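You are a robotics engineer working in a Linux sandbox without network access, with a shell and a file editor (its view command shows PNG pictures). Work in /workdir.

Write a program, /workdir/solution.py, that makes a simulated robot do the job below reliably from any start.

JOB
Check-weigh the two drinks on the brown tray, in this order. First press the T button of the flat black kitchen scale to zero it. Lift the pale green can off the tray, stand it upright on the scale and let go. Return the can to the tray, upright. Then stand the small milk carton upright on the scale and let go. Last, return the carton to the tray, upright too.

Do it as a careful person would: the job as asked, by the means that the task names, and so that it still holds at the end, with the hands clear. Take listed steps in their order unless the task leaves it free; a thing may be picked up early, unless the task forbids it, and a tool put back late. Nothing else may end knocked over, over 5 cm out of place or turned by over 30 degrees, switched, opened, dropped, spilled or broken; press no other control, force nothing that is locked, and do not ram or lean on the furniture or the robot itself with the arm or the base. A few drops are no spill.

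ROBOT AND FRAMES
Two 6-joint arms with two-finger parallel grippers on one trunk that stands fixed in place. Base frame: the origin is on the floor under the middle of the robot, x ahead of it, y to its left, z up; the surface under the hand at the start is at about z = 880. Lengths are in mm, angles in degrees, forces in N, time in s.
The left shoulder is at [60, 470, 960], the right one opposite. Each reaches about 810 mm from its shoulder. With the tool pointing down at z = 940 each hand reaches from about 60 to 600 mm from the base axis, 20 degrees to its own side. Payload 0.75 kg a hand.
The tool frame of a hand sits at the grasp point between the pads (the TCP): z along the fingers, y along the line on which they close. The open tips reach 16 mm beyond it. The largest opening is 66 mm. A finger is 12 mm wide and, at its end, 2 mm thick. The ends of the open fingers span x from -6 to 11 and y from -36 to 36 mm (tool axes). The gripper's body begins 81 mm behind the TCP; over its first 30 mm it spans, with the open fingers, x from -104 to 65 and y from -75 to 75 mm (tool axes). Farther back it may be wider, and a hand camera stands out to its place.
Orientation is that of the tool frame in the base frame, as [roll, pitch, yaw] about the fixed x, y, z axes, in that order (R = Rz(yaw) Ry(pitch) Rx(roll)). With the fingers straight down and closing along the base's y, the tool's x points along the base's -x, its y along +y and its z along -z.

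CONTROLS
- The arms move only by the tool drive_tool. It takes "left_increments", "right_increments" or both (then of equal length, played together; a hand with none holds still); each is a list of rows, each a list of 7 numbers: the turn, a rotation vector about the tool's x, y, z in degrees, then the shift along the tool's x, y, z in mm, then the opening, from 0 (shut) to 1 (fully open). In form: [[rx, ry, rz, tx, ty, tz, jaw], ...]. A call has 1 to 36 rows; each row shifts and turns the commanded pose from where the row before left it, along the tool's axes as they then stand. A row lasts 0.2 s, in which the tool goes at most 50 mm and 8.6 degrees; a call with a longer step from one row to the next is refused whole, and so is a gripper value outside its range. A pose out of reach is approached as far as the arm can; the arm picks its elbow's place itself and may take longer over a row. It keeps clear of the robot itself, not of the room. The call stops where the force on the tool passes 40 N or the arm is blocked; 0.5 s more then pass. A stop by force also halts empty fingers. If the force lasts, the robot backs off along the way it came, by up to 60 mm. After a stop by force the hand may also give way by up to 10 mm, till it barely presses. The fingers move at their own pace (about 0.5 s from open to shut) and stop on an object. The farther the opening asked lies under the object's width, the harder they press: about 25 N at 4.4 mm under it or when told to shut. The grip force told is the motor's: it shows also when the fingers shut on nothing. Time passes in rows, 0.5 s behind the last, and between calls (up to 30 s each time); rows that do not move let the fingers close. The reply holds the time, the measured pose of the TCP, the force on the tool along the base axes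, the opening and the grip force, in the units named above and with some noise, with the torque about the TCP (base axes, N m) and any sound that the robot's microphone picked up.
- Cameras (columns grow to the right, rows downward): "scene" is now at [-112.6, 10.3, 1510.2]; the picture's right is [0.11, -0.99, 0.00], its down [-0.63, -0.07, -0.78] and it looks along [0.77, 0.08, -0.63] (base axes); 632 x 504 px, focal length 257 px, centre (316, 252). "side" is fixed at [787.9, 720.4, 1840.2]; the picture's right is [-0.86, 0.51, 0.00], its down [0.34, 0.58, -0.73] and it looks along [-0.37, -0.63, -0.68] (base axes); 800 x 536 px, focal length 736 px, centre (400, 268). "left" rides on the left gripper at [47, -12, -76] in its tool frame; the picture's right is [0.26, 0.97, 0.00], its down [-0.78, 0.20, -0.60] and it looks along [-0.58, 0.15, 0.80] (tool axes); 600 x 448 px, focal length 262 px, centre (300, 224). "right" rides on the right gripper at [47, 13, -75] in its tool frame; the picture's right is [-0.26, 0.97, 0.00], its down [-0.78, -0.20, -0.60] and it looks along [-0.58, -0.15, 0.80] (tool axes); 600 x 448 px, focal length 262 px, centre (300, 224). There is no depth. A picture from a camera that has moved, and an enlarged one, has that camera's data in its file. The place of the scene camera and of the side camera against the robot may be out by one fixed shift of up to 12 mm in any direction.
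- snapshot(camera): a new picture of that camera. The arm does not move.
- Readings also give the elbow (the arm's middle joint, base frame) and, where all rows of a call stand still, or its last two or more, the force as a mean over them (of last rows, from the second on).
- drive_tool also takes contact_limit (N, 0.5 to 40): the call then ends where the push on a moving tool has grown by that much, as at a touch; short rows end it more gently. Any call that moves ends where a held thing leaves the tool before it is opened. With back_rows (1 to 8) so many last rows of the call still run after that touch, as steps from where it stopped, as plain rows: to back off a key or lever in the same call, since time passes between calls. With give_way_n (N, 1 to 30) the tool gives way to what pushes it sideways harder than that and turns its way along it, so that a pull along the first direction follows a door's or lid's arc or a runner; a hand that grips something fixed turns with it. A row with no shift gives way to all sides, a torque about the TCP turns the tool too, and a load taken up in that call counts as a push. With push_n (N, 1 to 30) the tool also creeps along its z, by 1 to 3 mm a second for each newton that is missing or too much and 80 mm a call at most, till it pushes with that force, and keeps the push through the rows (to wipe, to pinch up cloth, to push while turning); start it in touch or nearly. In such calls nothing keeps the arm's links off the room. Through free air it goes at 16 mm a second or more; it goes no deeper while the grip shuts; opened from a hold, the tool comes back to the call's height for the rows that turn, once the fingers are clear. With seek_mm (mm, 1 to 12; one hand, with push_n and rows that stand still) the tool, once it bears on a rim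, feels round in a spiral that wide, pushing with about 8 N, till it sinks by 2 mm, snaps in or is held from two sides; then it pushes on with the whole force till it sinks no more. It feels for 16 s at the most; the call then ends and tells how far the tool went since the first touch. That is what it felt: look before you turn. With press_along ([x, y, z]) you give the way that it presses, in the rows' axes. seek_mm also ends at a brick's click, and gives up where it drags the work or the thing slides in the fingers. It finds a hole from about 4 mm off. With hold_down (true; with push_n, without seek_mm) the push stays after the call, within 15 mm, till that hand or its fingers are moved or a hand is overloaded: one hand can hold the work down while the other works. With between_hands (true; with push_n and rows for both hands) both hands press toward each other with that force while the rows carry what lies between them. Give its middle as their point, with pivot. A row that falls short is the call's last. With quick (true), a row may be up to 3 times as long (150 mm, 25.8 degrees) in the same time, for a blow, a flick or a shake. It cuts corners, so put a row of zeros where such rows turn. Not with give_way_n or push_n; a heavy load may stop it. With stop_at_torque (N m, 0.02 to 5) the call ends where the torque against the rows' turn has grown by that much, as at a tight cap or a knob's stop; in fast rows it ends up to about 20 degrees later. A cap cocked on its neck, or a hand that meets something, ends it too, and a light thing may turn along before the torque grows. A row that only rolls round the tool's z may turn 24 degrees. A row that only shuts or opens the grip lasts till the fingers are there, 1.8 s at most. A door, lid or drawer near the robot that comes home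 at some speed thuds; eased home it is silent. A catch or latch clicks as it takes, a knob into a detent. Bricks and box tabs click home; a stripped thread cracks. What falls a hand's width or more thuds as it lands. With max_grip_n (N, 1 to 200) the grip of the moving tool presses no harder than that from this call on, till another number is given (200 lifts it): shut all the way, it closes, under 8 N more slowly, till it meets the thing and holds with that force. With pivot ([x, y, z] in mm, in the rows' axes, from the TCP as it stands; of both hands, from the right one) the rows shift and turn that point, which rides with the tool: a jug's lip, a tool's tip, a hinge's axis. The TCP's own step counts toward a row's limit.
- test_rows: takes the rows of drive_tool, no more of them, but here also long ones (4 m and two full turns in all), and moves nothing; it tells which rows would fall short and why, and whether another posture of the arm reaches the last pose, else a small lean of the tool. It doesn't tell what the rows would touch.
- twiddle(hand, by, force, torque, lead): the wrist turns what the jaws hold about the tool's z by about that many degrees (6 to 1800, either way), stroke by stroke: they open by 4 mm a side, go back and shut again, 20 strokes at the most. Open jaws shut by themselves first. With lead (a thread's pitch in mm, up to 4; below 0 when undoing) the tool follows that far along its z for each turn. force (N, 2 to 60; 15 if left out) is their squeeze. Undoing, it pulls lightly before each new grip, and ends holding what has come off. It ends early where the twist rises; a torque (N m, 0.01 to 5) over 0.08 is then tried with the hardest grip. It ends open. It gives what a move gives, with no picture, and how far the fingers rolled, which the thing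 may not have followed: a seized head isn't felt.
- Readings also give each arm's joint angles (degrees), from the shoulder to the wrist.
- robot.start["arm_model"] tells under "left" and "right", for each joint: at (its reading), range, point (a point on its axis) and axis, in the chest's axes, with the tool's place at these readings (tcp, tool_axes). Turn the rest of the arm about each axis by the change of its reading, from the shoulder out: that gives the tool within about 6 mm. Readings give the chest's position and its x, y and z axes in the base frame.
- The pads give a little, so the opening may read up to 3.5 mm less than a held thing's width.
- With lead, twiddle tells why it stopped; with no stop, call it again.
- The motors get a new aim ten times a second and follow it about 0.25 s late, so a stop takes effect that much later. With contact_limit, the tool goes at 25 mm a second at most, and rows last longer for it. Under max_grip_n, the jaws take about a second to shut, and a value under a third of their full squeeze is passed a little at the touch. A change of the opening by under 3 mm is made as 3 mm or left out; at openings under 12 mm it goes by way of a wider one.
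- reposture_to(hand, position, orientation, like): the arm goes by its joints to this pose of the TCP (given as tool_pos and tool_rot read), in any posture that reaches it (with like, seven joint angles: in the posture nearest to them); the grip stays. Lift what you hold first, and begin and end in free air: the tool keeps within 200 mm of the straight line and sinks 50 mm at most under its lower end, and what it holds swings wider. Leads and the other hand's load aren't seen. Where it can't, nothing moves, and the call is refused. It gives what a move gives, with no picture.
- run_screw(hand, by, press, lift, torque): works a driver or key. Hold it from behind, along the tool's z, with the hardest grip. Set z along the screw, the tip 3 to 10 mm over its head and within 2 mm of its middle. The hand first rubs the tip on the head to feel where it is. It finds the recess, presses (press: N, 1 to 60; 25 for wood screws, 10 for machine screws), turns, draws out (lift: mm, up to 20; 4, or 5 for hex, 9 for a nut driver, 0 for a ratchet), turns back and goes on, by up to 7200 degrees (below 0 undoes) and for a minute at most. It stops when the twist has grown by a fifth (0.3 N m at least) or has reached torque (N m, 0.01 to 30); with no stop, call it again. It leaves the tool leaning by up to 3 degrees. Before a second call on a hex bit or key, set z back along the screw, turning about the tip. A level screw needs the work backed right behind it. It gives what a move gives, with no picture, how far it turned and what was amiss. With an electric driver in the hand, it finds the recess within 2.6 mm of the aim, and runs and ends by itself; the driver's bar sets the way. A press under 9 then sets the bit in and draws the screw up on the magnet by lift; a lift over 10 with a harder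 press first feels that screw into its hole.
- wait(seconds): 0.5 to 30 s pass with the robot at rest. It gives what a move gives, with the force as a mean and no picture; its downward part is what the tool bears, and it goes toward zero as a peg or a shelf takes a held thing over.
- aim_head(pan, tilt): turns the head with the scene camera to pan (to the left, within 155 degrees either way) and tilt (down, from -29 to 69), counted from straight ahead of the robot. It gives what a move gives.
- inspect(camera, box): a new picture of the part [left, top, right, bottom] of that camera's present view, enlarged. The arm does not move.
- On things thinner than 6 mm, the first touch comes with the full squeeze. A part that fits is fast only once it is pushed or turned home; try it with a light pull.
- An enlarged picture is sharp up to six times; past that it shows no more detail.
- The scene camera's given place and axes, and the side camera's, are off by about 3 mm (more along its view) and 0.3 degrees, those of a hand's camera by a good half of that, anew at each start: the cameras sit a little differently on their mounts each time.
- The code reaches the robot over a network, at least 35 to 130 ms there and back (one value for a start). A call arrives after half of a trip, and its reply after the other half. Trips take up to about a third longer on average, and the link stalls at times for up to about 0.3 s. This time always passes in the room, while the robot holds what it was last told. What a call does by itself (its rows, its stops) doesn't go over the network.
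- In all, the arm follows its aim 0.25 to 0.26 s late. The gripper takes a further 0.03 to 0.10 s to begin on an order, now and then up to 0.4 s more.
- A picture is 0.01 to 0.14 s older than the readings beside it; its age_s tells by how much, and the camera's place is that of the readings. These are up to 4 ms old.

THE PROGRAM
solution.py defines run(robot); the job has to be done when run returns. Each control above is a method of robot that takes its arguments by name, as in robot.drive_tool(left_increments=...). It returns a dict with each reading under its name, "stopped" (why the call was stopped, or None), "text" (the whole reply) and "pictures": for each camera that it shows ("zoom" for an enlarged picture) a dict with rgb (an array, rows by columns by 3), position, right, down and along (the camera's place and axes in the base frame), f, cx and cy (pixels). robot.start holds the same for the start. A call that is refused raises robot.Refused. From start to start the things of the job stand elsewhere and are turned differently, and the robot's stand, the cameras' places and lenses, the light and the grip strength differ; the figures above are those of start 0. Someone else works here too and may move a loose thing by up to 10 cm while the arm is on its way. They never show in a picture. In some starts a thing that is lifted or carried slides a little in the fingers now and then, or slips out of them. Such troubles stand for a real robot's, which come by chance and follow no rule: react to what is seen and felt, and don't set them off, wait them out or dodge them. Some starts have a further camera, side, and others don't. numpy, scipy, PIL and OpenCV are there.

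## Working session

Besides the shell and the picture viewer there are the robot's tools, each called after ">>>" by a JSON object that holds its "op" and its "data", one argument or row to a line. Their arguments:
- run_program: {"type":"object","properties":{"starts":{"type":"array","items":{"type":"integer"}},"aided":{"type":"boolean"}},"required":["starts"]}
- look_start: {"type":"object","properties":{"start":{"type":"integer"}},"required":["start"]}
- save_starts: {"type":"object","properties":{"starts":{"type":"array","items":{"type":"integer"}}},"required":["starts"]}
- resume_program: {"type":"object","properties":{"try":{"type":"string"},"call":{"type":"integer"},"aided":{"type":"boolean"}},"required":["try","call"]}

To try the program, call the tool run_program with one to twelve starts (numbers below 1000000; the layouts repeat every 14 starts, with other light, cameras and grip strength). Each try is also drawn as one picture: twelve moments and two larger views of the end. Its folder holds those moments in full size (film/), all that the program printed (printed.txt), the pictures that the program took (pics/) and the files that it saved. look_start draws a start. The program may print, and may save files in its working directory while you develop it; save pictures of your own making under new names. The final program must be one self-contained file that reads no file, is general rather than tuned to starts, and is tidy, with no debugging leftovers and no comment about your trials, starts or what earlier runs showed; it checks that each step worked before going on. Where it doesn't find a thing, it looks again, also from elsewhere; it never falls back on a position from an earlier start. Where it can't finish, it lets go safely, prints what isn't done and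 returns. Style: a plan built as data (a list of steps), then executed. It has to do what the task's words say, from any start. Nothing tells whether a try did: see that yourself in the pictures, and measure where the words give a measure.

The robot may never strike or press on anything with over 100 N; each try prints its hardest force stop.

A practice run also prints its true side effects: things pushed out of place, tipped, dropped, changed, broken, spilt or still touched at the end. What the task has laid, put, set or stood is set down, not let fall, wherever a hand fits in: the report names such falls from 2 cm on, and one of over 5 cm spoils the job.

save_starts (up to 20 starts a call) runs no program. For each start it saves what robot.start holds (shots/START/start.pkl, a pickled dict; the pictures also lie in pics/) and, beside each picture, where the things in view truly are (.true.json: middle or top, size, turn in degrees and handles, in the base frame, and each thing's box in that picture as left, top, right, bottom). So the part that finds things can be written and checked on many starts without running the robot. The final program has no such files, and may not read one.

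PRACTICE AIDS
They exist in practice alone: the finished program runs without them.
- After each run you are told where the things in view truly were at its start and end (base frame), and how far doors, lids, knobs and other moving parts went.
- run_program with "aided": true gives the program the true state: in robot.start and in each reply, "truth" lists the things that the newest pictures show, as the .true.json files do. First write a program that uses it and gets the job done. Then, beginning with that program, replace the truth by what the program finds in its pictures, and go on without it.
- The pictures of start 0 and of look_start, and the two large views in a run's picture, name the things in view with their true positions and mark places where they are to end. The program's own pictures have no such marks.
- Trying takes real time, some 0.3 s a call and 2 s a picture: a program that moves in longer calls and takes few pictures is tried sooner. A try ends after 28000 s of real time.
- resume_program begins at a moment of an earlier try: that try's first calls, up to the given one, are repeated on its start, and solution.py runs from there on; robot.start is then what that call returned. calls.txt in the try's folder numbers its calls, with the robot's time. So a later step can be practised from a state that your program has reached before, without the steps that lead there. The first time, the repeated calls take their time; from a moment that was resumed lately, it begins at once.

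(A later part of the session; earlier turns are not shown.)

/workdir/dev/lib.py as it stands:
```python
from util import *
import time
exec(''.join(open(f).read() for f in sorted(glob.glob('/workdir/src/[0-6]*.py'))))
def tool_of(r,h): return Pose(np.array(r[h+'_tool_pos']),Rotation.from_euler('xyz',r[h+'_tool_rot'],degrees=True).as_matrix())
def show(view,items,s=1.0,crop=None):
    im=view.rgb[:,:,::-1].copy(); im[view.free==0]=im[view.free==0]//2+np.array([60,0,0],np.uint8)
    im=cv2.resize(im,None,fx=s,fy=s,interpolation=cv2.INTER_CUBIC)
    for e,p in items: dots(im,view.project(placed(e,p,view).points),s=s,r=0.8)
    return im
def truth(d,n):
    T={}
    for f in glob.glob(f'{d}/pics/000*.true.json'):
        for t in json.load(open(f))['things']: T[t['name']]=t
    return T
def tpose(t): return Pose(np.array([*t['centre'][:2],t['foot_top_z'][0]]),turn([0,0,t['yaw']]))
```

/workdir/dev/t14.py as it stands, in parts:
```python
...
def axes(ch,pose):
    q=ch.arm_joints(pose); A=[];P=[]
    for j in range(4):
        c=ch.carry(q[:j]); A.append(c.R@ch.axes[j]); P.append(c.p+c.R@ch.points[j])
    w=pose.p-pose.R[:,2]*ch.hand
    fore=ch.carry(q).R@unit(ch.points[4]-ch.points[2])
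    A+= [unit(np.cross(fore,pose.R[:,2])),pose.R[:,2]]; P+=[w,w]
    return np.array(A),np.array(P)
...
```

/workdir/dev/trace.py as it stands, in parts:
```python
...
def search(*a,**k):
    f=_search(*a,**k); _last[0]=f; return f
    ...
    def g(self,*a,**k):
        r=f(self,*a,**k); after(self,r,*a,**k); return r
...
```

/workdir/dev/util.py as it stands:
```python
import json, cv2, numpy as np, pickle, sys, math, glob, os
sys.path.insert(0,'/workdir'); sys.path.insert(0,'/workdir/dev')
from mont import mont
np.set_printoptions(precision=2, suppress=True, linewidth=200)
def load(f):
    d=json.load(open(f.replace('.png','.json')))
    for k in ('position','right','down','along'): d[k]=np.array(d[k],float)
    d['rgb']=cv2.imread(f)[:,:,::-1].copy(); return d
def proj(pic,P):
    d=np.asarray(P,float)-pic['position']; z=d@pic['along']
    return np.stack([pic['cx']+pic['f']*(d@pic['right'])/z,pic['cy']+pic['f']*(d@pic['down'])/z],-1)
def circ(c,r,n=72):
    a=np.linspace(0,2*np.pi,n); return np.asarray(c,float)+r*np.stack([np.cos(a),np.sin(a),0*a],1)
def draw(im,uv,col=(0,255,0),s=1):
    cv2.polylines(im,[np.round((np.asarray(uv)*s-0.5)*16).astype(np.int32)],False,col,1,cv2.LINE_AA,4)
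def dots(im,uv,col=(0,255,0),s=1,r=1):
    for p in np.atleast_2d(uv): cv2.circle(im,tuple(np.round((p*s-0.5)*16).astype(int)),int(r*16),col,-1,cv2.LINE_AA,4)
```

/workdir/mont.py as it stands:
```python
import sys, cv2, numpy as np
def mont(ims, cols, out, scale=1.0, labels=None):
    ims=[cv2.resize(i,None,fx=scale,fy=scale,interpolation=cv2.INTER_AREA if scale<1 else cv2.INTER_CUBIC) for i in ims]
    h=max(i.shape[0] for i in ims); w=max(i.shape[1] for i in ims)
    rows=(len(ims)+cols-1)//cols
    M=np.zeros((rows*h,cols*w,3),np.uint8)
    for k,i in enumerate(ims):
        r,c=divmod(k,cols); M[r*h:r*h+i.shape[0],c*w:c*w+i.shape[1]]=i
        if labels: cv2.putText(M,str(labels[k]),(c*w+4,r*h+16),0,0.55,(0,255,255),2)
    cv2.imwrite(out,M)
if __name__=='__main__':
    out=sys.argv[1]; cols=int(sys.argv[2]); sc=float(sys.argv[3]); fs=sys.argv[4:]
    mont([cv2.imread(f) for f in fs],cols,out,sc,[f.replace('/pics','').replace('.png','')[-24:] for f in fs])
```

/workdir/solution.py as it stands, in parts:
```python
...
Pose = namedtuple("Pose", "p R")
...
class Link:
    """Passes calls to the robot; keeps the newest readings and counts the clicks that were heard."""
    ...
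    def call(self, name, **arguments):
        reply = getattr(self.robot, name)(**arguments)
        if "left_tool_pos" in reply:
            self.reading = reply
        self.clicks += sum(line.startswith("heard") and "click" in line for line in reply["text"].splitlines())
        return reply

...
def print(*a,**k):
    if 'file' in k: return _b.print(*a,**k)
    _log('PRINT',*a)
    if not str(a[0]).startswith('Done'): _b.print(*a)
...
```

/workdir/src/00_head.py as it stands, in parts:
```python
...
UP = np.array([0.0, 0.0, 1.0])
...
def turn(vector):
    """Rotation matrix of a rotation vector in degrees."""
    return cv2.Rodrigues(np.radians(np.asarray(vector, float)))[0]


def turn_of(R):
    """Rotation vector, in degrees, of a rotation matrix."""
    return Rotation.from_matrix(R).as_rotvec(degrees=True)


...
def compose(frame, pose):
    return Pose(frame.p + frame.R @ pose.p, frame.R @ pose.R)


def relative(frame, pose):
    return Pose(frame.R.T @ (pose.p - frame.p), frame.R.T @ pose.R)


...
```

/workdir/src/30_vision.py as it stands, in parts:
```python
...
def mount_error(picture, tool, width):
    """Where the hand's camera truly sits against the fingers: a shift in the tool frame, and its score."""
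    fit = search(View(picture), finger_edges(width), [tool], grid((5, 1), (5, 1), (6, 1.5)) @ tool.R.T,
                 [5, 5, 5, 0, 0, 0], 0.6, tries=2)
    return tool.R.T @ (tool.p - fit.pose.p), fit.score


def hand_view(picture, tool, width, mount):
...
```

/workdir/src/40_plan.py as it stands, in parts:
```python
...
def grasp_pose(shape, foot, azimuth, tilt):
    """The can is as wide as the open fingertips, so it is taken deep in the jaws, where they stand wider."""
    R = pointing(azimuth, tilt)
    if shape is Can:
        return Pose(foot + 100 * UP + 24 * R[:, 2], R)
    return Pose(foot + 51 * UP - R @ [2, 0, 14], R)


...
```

```bash
cd /workdir; ls runs/018_start82/pics | grep png | sed -n '18,40p' | tr '\n' ' '; echo; ls runs/018_start103/pics | grep -E "(right|left).png" | tr '\n' ' '; ls runs/018_start82/film; grep -E "#(6[6-9]|7[0-9]|8[0-9]|9[0-9]) " runs/018_start82/trace.txt | grep -v "low " | sed 's/  */ /g' | cut -c1-250
```

```text
040_zoom.png 041_zoom.png 044_right.png 046_right.png 049_right.png 055_right.png 062_zoom.png 063_zoom.png 066_left.png 068_left.png 071_left.png 075_left.png 077_left.png 080_left.png 082_left.png 083_zoom.png 084_zoom.png 109_zoom.png 110_zoom.png 111_zoom.png 112_zoom.png 113_zoom.png 115_zoom.png 
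000_left.png 000_right.png 017_left.png 019_left.png 022_left.png 030_right.png 033_right.png 035_right.png 044_right.png 046_right.png 049_right.png 056_right.png 067_right.png 069_right.png 072_right.png 077_right.png 079_right.png 082_right.png 084_right.png 086_right.png 089_right.png 112_right.png 114_right.png 116_right.png 120_right.png 122_right.png 124_right.png 127_right.png 129_right.png 157_left.png 159_left.png 161_left.png 165_left.png 167_left.png 169_left.png 171_left.png 173_left.png 176_left.png 178_left.png 180_left.png 182_left.png 202_left.png 205_left.png 207_left.png 210_left.png 212_left.png 215_left.png 217_left.png 219_left.png 221_left.png 223_left.png 225_left.png 227_left.png 00_0s.png
01_13s.png
02_34s.png
03_56s.png
04_72s.png
05_90s.png
06_102s.png
07_122s.png
08_146s.png
09_166s.png
10_188s.png
11_211s.png
 104 #68 glance False tray [543. 174.] 0 0.59/1.00 | scale [ 488. -186.] 24 0.78/0.28 | carton [547. 255.] 1 0.46/0.37 true [530. 250. 884.] yaw -90 tilt 0 | can [548. 123.] 0 0.75/0.58 true [416. 96. 893.] yaw -134 tilt 21
 104 #68 set down [429.6 106.8 884. ] az -45 tcp z 965.6 width 57.0 [47. 11. 0. 96. -4. 34. 4.]
 111 #70 sink z 981.1 f 12.7
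 112 #71 sink z 978.9 f 12.6
 114 #72 sink z 976.2 f 12.5
 116 #73 sink z 973.2 f 12.7
 117 #74 sink z 970.4 f 12.7
 119 #75 sink z 967.3 f 13.0
 120 #76 sink z 964.4 f 13.1
 122 #77 sink z 961.5 f 13.3
 124 #78 sink z 958.5 f 13.4
 125 #79 sink z 956.3 f 13.6
 127 #80 sink z 955.6 f 15.6
 127 #80 PRINT Trying again: nothing was felt under the can.
 129 #81 sink z 953.5 f 22.9
 131 #82 sink z 953.6 f 24.1
 132 #83 sink z 953.8 f 26.6
 134 #84 jaws left 1.0 200 -> 66.0 0.1 
```

```bash
cd /workdir; A=runs/018_start82/pics; B=runs/018_start103/pics; python3 mont.py v/a.png 4 0.58 $A/077_left.png $A/080_left.png $A/083_zoom.png $A/109_zoom.png $B/120_right.png $B/122_right.png $B/124_right.png $B/130_zoom.png $B/165_left.png $B/182_left.png $B/056_right.png $A/055_right.png; ls $B | grep zoom.png | tr '\n' ' '
```

```text
011_zoom.png 012_zoom.png 013_zoom.png 014_zoom.png 027_zoom.png 028_zoom.png 040_zoom.png 041_zoom.png 063_zoom.png 064_zoom.png 090_zoom.png 091_zoom.png 108_zoom.png 109_zoom.png 130_zoom.png 131_zoom.png 153_zoom.png 154_zoom.png 183_zoom.png 184_zoom.png 199_zoom.png 200_zoom.png 228_zoom.png 229_zoom.png 246_zoom.png 247_zoom.png 
```

View /workdir/v/a.png

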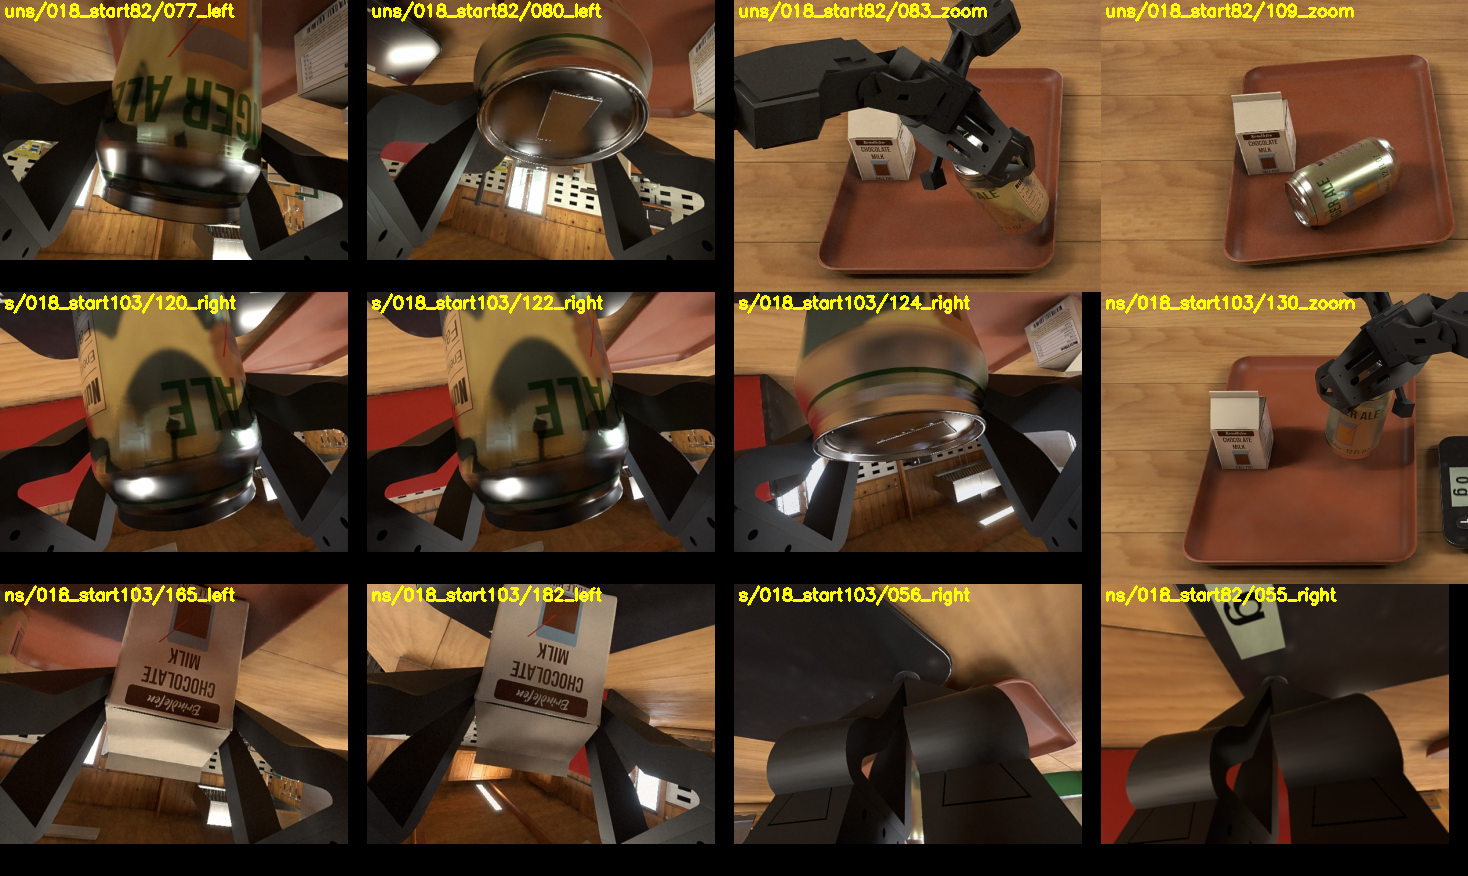

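```bash
cd /workdir; cat > dev/probe2.py <<'E'

def run(robot):
    import sys
    link=Link(robot); 
    class H: pass
    hand=HANDNAME
    def rd():
        r=link.reading; return Pose(np.array(r[hand+'_tool_pos']),Rotation.from_euler('xyz',r[hand+'_tool_rot'],degrees=True).as_matrix())
    R=rd().R
    if FORCE: link.call('drive_tool',**{hand+'_increments':[[0]*6+[0.3]]*4},max_grip_n=FORCE)
    first=None
    for k in range(N):
        step=R.T@np.array(STEP if k<N/2 else STEP2)
        r=link.call('drive_tool',**{hand+'_increments':[[0,0,0,*step,0.3 if FORCE else 0.5]]*2})
        s=link.call('inspect',camera=hand,box=[200,100,400,300]) if 0 else link.call('snapshot',camera=hand)
        t=[t for t in s['truth'] if WHAT in t['name']][0]; rel=np.array(t['centre'])-rd().p
        if first is None: first=rel
        print('%.1f'%r['time'],np.round(rel-first),t['foot_top_z'][0],'tilt',t['tilt'],r[hand+'_gripper_width'],r[hand+'_finger_force'],r['stopped'] or '')
E
cat src/*.py dev/probe2.py > solution.py; cat >> solution.py <<'E'
HANDNAME='left'; FORCE=0; N=8; STEP=[-6,0,5]; STEP2=[-6,-4,0]; WHAT='can'
E
```

```text
(no output)
```

>>> {"op": "resume_program", "data": {
  "try": "018_start82",
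  "call": 61,
  "aided": true
}}

```text
start 82: the program ran to its end; ended at 108 s after 16 calls; force stops 0; side effects: soda can tipped; soda can was dropped, not set down; empty soda can was let fall 8 cm into its place; picture: runs/019_start82/film.png
truly, at the start (base frame, mm): kitchen scale tare button middle [557.0, -240.0, 899.0], slid to -0.0 (shut 0.0, open 2.0); empty soda can middle [530.0, 120.0, 945.0], turned -90.0 degrees; kitchen scale middle [472.0, -184.0, 889.0], turned 24.0 degrees; mess tray middle [530.0, 170.0, 890.0], turned 0.0 degrees; chocolate milk carton middle [530.0, 250.0, 933.0], turned -90.0 degrees; orange middle [404.0, -685.0, 918.0], turned -39.0 degrees; orange middle [406.0, -782.0, 920.0], turned -171.0 degrees; orange middle [416.0, -610.0, 921.0], turned -101.0 degrees; orange middle [385.0, -854.0, 919.0], turned 124.0 degrees; orange middle [501.0, -708.0, 919.0], turned 135.0 degrees; orange crate middle [490.0, -770.0, 935.0], turned -94.0 degrees; orange middle [490.0, -628.0, 919.0], turned -52.0 degrees; orange middle [503.0, -780.0, 920.0], turned 53.0 degrees; orange middle [490.0, -865.0, 920.0], turned -141.0 degrees; orange middle [390.0, -941.0, 921.0], turned -107.0 degrees; orange middle [592.0, -617.0, 921.0], turned 125.0 degrees
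truly, at the end (base frame, mm): kitchen scale tare button middle [557.0, -240.0, 899.0], slid to -0.0 (shut 0.0, open 2.0); empty soda can middle [431.0, 126.0, 917.0], turned -94.0 degrees; kitchen scale middle [472.0, -184.0, 889.0], turned 24.0 degrees; mess tray middle [530.0, 170.0, 890.0], turned 0.0 degrees; chocolate milk carton middle [530.0, 250.0, 933.0], turned -90.0 degrees; orange middle [416.0, -610.0, 921.0], turned -101.0 degrees; orange middle [404.0, -685.0, 918.0], turned -39.0 degrees; orange middle [490.0, -628.0, 919.0], turned -52.0 degrees
truly, parts that move: kitchen scale tare button slides from 0 (shut) to 2 (open) mm: -0 at the start, -0 to 2 on the way, -0 at the end; third island back left drawer slides from 0 (shut) to 260 (open) mm: 0 at the start, 0 to 0 on the way, 0 at the end; bread bin lid turns from 0 (shut) to 78 (open) degrees: -0 at the start, -0 to -0 on the way, -0 at the end
100.3 [0. 0. 0.] 919.0 tilt 1 60.5 7.4 
101.4 [0. 0. 0.] 930.0 tilt 1 60.5 6.8 
102.5 [-12.  -0. -45.] 888.0 tilt 36 58.2 0.2 
103.6 [-66.   8. -86.] 879.0 tilt 90 42.2 0.0 stopped in row 1 (left hand): the held thing left the tool; the commanded pose is now the measured one
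104.7 [-56.  17. -85.] 879.0 tilt 90 34.2 0.0 
105.8 [-45.  26. -83.] 879.0 tilt 90 34.2 0.1 
106.8 [-32.  34. -80.] 879.0 tilt 90 34.2 0.1 
107.9 [-20.  42. -80.] 879.0 tilt 90 34.2 0.1
```

```bash
cd /workdir; cat src/*.py dev/probe2.py > solution.py; cat >> solution.py <<'E'
HANDNAME='left'; FORCE=22; N=8; STEP=[-6,0,2]; STEP2=[-6,-4,0]; WHAT='can'
E
```

```text
(no output)
```

>>> {"op": "resume_program", "data": {
  "try": "018_start82",
  "call": 60,
  "aided": true
}}

```text
start 82: the program ran to its end; ended at 107 s after 17 calls; force stops 0; side effects: soda can is still touched; picture: runs/020_start82/film.png
truly, at the start (base frame, mm): kitchen scale tare button middle [557.0, -240.0, 899.0], slid to -0.0 (shut 0.0, open 2.0); empty soda can middle [530.0, 120.0, 945.0], turned -90.0 degrees; kitchen scale middle [472.0, -184.0, 889.0], turned 24.0 degrees; mess tray middle [530.0, 170.0, 890.0], turned 0.0 degrees; chocolate milk carton middle [530.0, 250.0, 933.0], turned -90.0 degrees; orange middle [404.0, -685.0, 918.0], turned -39.0 degrees; orange middle [406.0, -782.0, 920.0], turned -171.0 degrees; orange middle [416.0, -610.0, 921.0], turned -101.0 degrees; orange middle [385.0, -854.0, 919.0], turned 124.0 degrees; orange middle [501.0, -708.0, 919.0], turned 135.0 degrees; orange crate middle [490.0, -770.0, 935.0], turned -94.0 degrees; orange middle [490.0, -628.0, 919.0], turned -52.0 degrees; orange middle [503.0, -780.0, 920.0], turned 53.0 degrees; orange middle [490.0, -865.0, 920.0], turned -141.0 degrees; orange middle [390.0, -941.0, 921.0], turned -107.0 degrees; orange middle [592.0, -617.0, 921.0], turned 125.0 degrees
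truly, at the end (base frame, mm): kitchen scale tare button middle [557.0, -240.0, 899.0], slid to -0.0 (shut 0.0, open 2.0); empty soda can middle [436.0, 87.0, 951.0], turned -90.0 degrees; kitchen scale middle [472.0, -184.0, 889.0], turned 24.0 degrees; mess tray middle [530.0, 170.0, 890.0], turned 0.0 degrees; chocolate milk carton middle [530.0, 250.0, 933.0], turned -90.0 degrees; orange middle [416.0, -610.0, 921.0], turned -101.0 degrees; orange middle [404.0, -685.0, 918.0], turned -39.0 degrees; orange middle [490.0, -628.0, 919.0], turned -52.0 degrees
truly, parts that move: kitchen scale tare button slides from 0 (shut) to 2 (open) mm: -0 at the start, -0 to 2 on the way, -0 at the end; third island back left drawer slides from 0 (shut) to 260 (open) mm: 0 at the start, 0 to 0 on the way, 0 at the end; bread bin lid turns from 0 (shut) to 78 (open) degrees: -0 at the start, -0 to -0 on the way, -0 at the end
99.1 [0. 0. 0.] 884.0 tilt 0 58.8 17.5 
100.2 [-0. -0. -0.] 884.0 tilt 0 58.8 17.4 
101.3 [-0. -0.  1.] 886.0 tilt 1 58.8 17.3 
102.4 [ 1. -1. -0.] 891.0 tilt 1 58.8 17.4 
103.4 [ 1. -0. -1.] 887.0 tilt 6 60.0 0.1 
104.5 [ 1. -0. -2.] 886.0 tilt 6 58.0 18.3 
105.8 [ 1. -0. -1.] 886.0 tilt 6 58.0 18.4 
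106.9 [ 0.  0. -1.] 886.0 tilt 6 58.0 18.5
```

```bash
cd /workdir; cat > dev/t23.py <<'E'
from lib import *
import re
def cam_of(p): return Pose(np.array(p['position']),np.array([p[k] for k in('right','down','along')]).T)
def camtool(hand):
    st=pickle.load(open('/workdir/shots/0/start.pkl','rb')); return relative(tool_of(st,hand),cam_of(st['pictures'][hand]))
CT={h:camtool(h) for h in('left','right')}
def tool_from(p,h): c=cam_of(p); R=c.R@CT[h].R.T; return Pose(c.p-R@CT[h].p,R)
def cases(d):
    """yield hand, drink, tilt, picture, log line"""
    pics={h:sorted(glob.glob(f'{d}/pics/*_{h}.png'))[1:] for h in('left','right')}; idx={'left':0,'right':0}
    for l in open(d+'/trace.txt'):
        m=re.search(r'take (\w+) (\w+) az \S+ (\d+)',l)
        if m: dr={'can':Can,'carton':Carton}[m[1]]; h=m[2]; tilt=int(m[3])
        m=re.search(r' sight (left|right)',l)
        if m: idx[m[1]]+=1; lasth=m[1]
        if 'sight FAIL' in l: idx[h]+=1
        if 'pressed' in l: idx[lasth]+=1
        if 'inhand' in l:
            yield h,dr,tilt,pics[h][idx[h]],l; idx[h]+=1
def tview(f,h,w,m):
    p=load(f); t=tool_from(p,h); v=hand_view(p,t,w,m); c=relative(t,Pose(v.eye,v.axes.T)); v.eye,v.axes=c.p,c.R.T; return v
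def measure(v,dr,held):
    pivot=np.array([8.,0,-8]); up=held.R[:,2]; out=np.cross([0,1,0],up)
    guesses=[Pose(pivot+R@(held.p-pivot),R@held.R) for R in (turn([0,a,0]) for a in range(-24,25,6))]
    shifts=np.array([a*out-b*up for a in range(-12,13,2) for b in range(-8,43,2)])
    return search(v,dr.edges,guesses,shifts,[15,1.5,15,1.5,15,1.5],1.0,tries=5)
if __name__=='__main__':
  ims=[]
  for d in sys.argv[1:]:
    M={h:mount_error(load(f'{d}/pics/000_{h}.png'),tool_from(load(f'{d}/pics/000_{h}.png'),h),66)[0] for h in CT}
    for h,dr,tilt,f,l in cases(d):
        w=float(re.search(r' w (\S+)',l)[1]); v=tview(f,h,w,M[h])
        nom=relative(grasp_pose(dr,np.zeros(3),0,tilt),Pose(np.zeros(3),np.eye(3)))
        tag=l.split('inhand')[1].split()[1]
        if dr is Carton and tag not in('grasp','10','19'): continue
        t0=time.time(); fit=measure(v,dr,nom); g=compose(grasp_pose(dr,np.zeros(3),0,tilt),fit.pose)
        rel=np.array(re.search(r'rel \[(.*?)\]',l)[1].split(),float)
        if tag=='grasp': rel0=rel
        print(dr.name,tilt,tag,'%.2f %.2f'%fit[1:],'centre',(g.p+(g.R[:,2]-UP)*dr.height/2).round(),'tilt',turn_of(g.R).round(),'| true',(rel-rel0).round(),re.search(r'tilt \d+',l)[0])
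        if dr is Can and tag in('grasp','1'): ims.append(show(v,[(dr.edges,fit.pose)]))
  mont(ims[:12],4,'v/a.png',0.6)
E
python3 dev/t23.py runs/018_start{82,103,104}
```

```text
can 40 grasp 0.53 0.67 centre [ 8. -0.  2.] tilt [-0. -2. -0.] | true [0. 0. 0.] tilt 0
can 40 lift 0.55 0.59 centre [ 3. -0. -8.] tilt [-0.  2. -0.] | true [-0. -0.  0.] tilt 0
can 40 1 0.62 0.56 centre [  5.  -0. -23.] tilt [ -1. -18.  -0.] | true [  8.  -8. -19.] tilt 20
can 40 4 0.66 0.56 centre [  5.  -0. -23.] tilt [ -1. -18.  -0.] | true [ 13. -13. -19.] tilt 21
can 55 grasp 0.59 0.61 centre [ 1. -0.  3.] tilt [-1.  1. -0.] | true [0. 0. 0.] tilt 0
can 55 lift 0.59 0.61 centre [3. 0. 4.] tilt [ 0. -0.  0.] | true [-1. -0. -1.] tilt 0
can 55 1 0.61 0.57 centre [-0.  1.  4.] tilt [ 1. -2.  0.] | true [-6. -1. -1.] tilt 2
can 55 4 0.70 0.56 centre [-0.  0.  3.] tilt [ 1. -3.  0.] | true [-8. -3. -2.] tilt 2
can 55 7 0.72 0.56 centre [ 1. -1.  4.] tilt [-1. -4. -0.] | true [-11.  -6.  -1.] tilt 2
can 55 10 0.75 0.56 centre [-1. -0.  2.] tilt [-0. -2. -0.] | true [-13.  -8.  -1.] tilt 2
can 48 grasp 0.65 0.65 centre [ 9. -0.  7.] tilt [ 2. -5. -0.] | true [0. 0. 0.] tilt 0
can 48 lift 0.66 0.59 centre [ 0. -0.  2.] tilt [-1. -1. -0.] | true [-0. -0.  1.] tilt 0
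can 48 1 0.62 0.49 centre [  2.   1. -21.] tilt [  1. -12.   0.] | true [  4.   2. -18.] tilt 16
can 48 4 0.60 0.49 centre [ -0.  -1. -19.] tilt [ -0. -11.  -0.] | true [  8.   4. -17.] tilt 16
can 48 7 0.65 0.49 centre [  1.  -0. -19.] tilt [  0. -13.  -0.] | true [  9.   5. -17.] tilt 15
carton 48 grasp 0.54 0.76 centre [2. 0. 6.] tilt [ 0. -2.  0.] | true [0. 0. 0.] tilt 0
carton 48 10 0.59 0.74 centre [0. 1. 5.] tilt [-0. -4.  0.] | true [ 1. -8. -1.] tilt 0
carton 48 19 0.54 0.73 centre [ 2. -0.  3.] tilt [ 1. -2. -0.] | true [  3. -16.  -4.] tilt 1
carton 48 grasp 0.61 0.74 centre [2. 0. 4.] tilt [ 0. -2.  0.] | true [0. 0. 0.] tilt 0
carton 48 10 0.58 0.75 centre [2. 0. 4.] tilt [ 1. -2.  0.] | true [3. 3. 0.] tilt 1
carton 48 19 0.56 0.75 centre [2. 0. 4.] tilt [ 0. -2.  1.] | true [4. 2. 1.] tilt 1
can 74 grasp 0.68 0.45 centre [-22.  -1.  -6.] tilt [ 0. 22. -0.] | true [0. 0. 0.] tilt 0
can 74 lift 0.71 0.43 centre [-22.  -1.  -7.] tilt [ 0. 22. -0.] | true [-0.  0.  0.] tilt 1
can 74 1 0.63 0.54 centre [-3.  1. -1.] tilt [1. 3. 0.] | true [-1. -1. -0.] tilt 0
can 74 4 0.67 0.58 centre [0. 0. 3.] tilt [ 1.  2. -0.] | true [-0. -3.  0.] tilt 1
can 74 7 0.62 0.56 centre [-9. -1. 14.] tilt [-0. 25. -0.] | true [ 0. -6.  0.] tilt 0
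can 74 10 0.57 0.56 centre [-9. -0. 14.] tilt [ 0. 24. -0.] | true [ 1. -8.  1.] tilt 1
can 55 grasp 0.69 0.61 centre [ 1. -0. -0.] tilt [-0. -0. -0.] | true [0. 0. 0.] tilt 0
can 55 lift 0.67 0.62 centre [ 1. -0. -0.] tilt [-0. -0. -0.] | true [-0.  0.  0.] tilt 0
can 55 1 0.66 0.61 centre [ 2. -0. -0.] tilt [ 0. -3. -0.] | true [ 3.  0. -0.] tilt 4
can 55 4 0.67 0.47 centre [-34.   2.  -5.] tilt [ 0. 29.  1.] | true [4. 2. 0.] tilt 4
can 55 7 0.67 0.61 centre [ 2. -0. -0.] tilt [ 0. -3. -0.] | true [6. 1. 0.] tilt 4
can 55 10 0.63 0.57 centre [1. 0. 0.] tilt [-0. -6.  0.] | true [2. 2. 1.] tilt 7
carton 62 grasp 0.63 0.72 centre [-1.  0.  1.] tilt [-0. -1. -0.] | true [0. 0. 0.] tilt 0
carton 68 grasp 0.66 0.77 centre [1. 0. 4.] tilt [-0. -4.  0.] | true [0. 0. 0.] tilt 0
carton 68 10 0.68 0.77 centre [1. 0. 4.] tilt [-0. -4.  0.] | true [ 0. -2.  1.] tilt 0
carton 68 19 0.64 0.75 centre [ 0. -0.  3.] tilt [-0. -4.  0.] | true [-0. -5.  0.] tilt 0
carton 68 grasp 0.67 0.76 centre [-1.  0.  4.] tilt [ 0. -4. -0.] | true [0. 0. 0.] tilt 0
carton 68 grasp 0.66 0.77 centre [1. 0. 3.] tilt [-1. -2. -0.] | true [0. 0. 0.] tilt 0
carton 68 10 0.68 0.75 centre [ 1. -0.  2.] tilt [-0. -4.  0.] | true [0. 5. 0.] tilt 1
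carton 68 19 0.63 0.73 centre [ 3. -0. -1.] tilt [-0. -1. -0.] | true [ 0.  8. -6.] tilt 1
```

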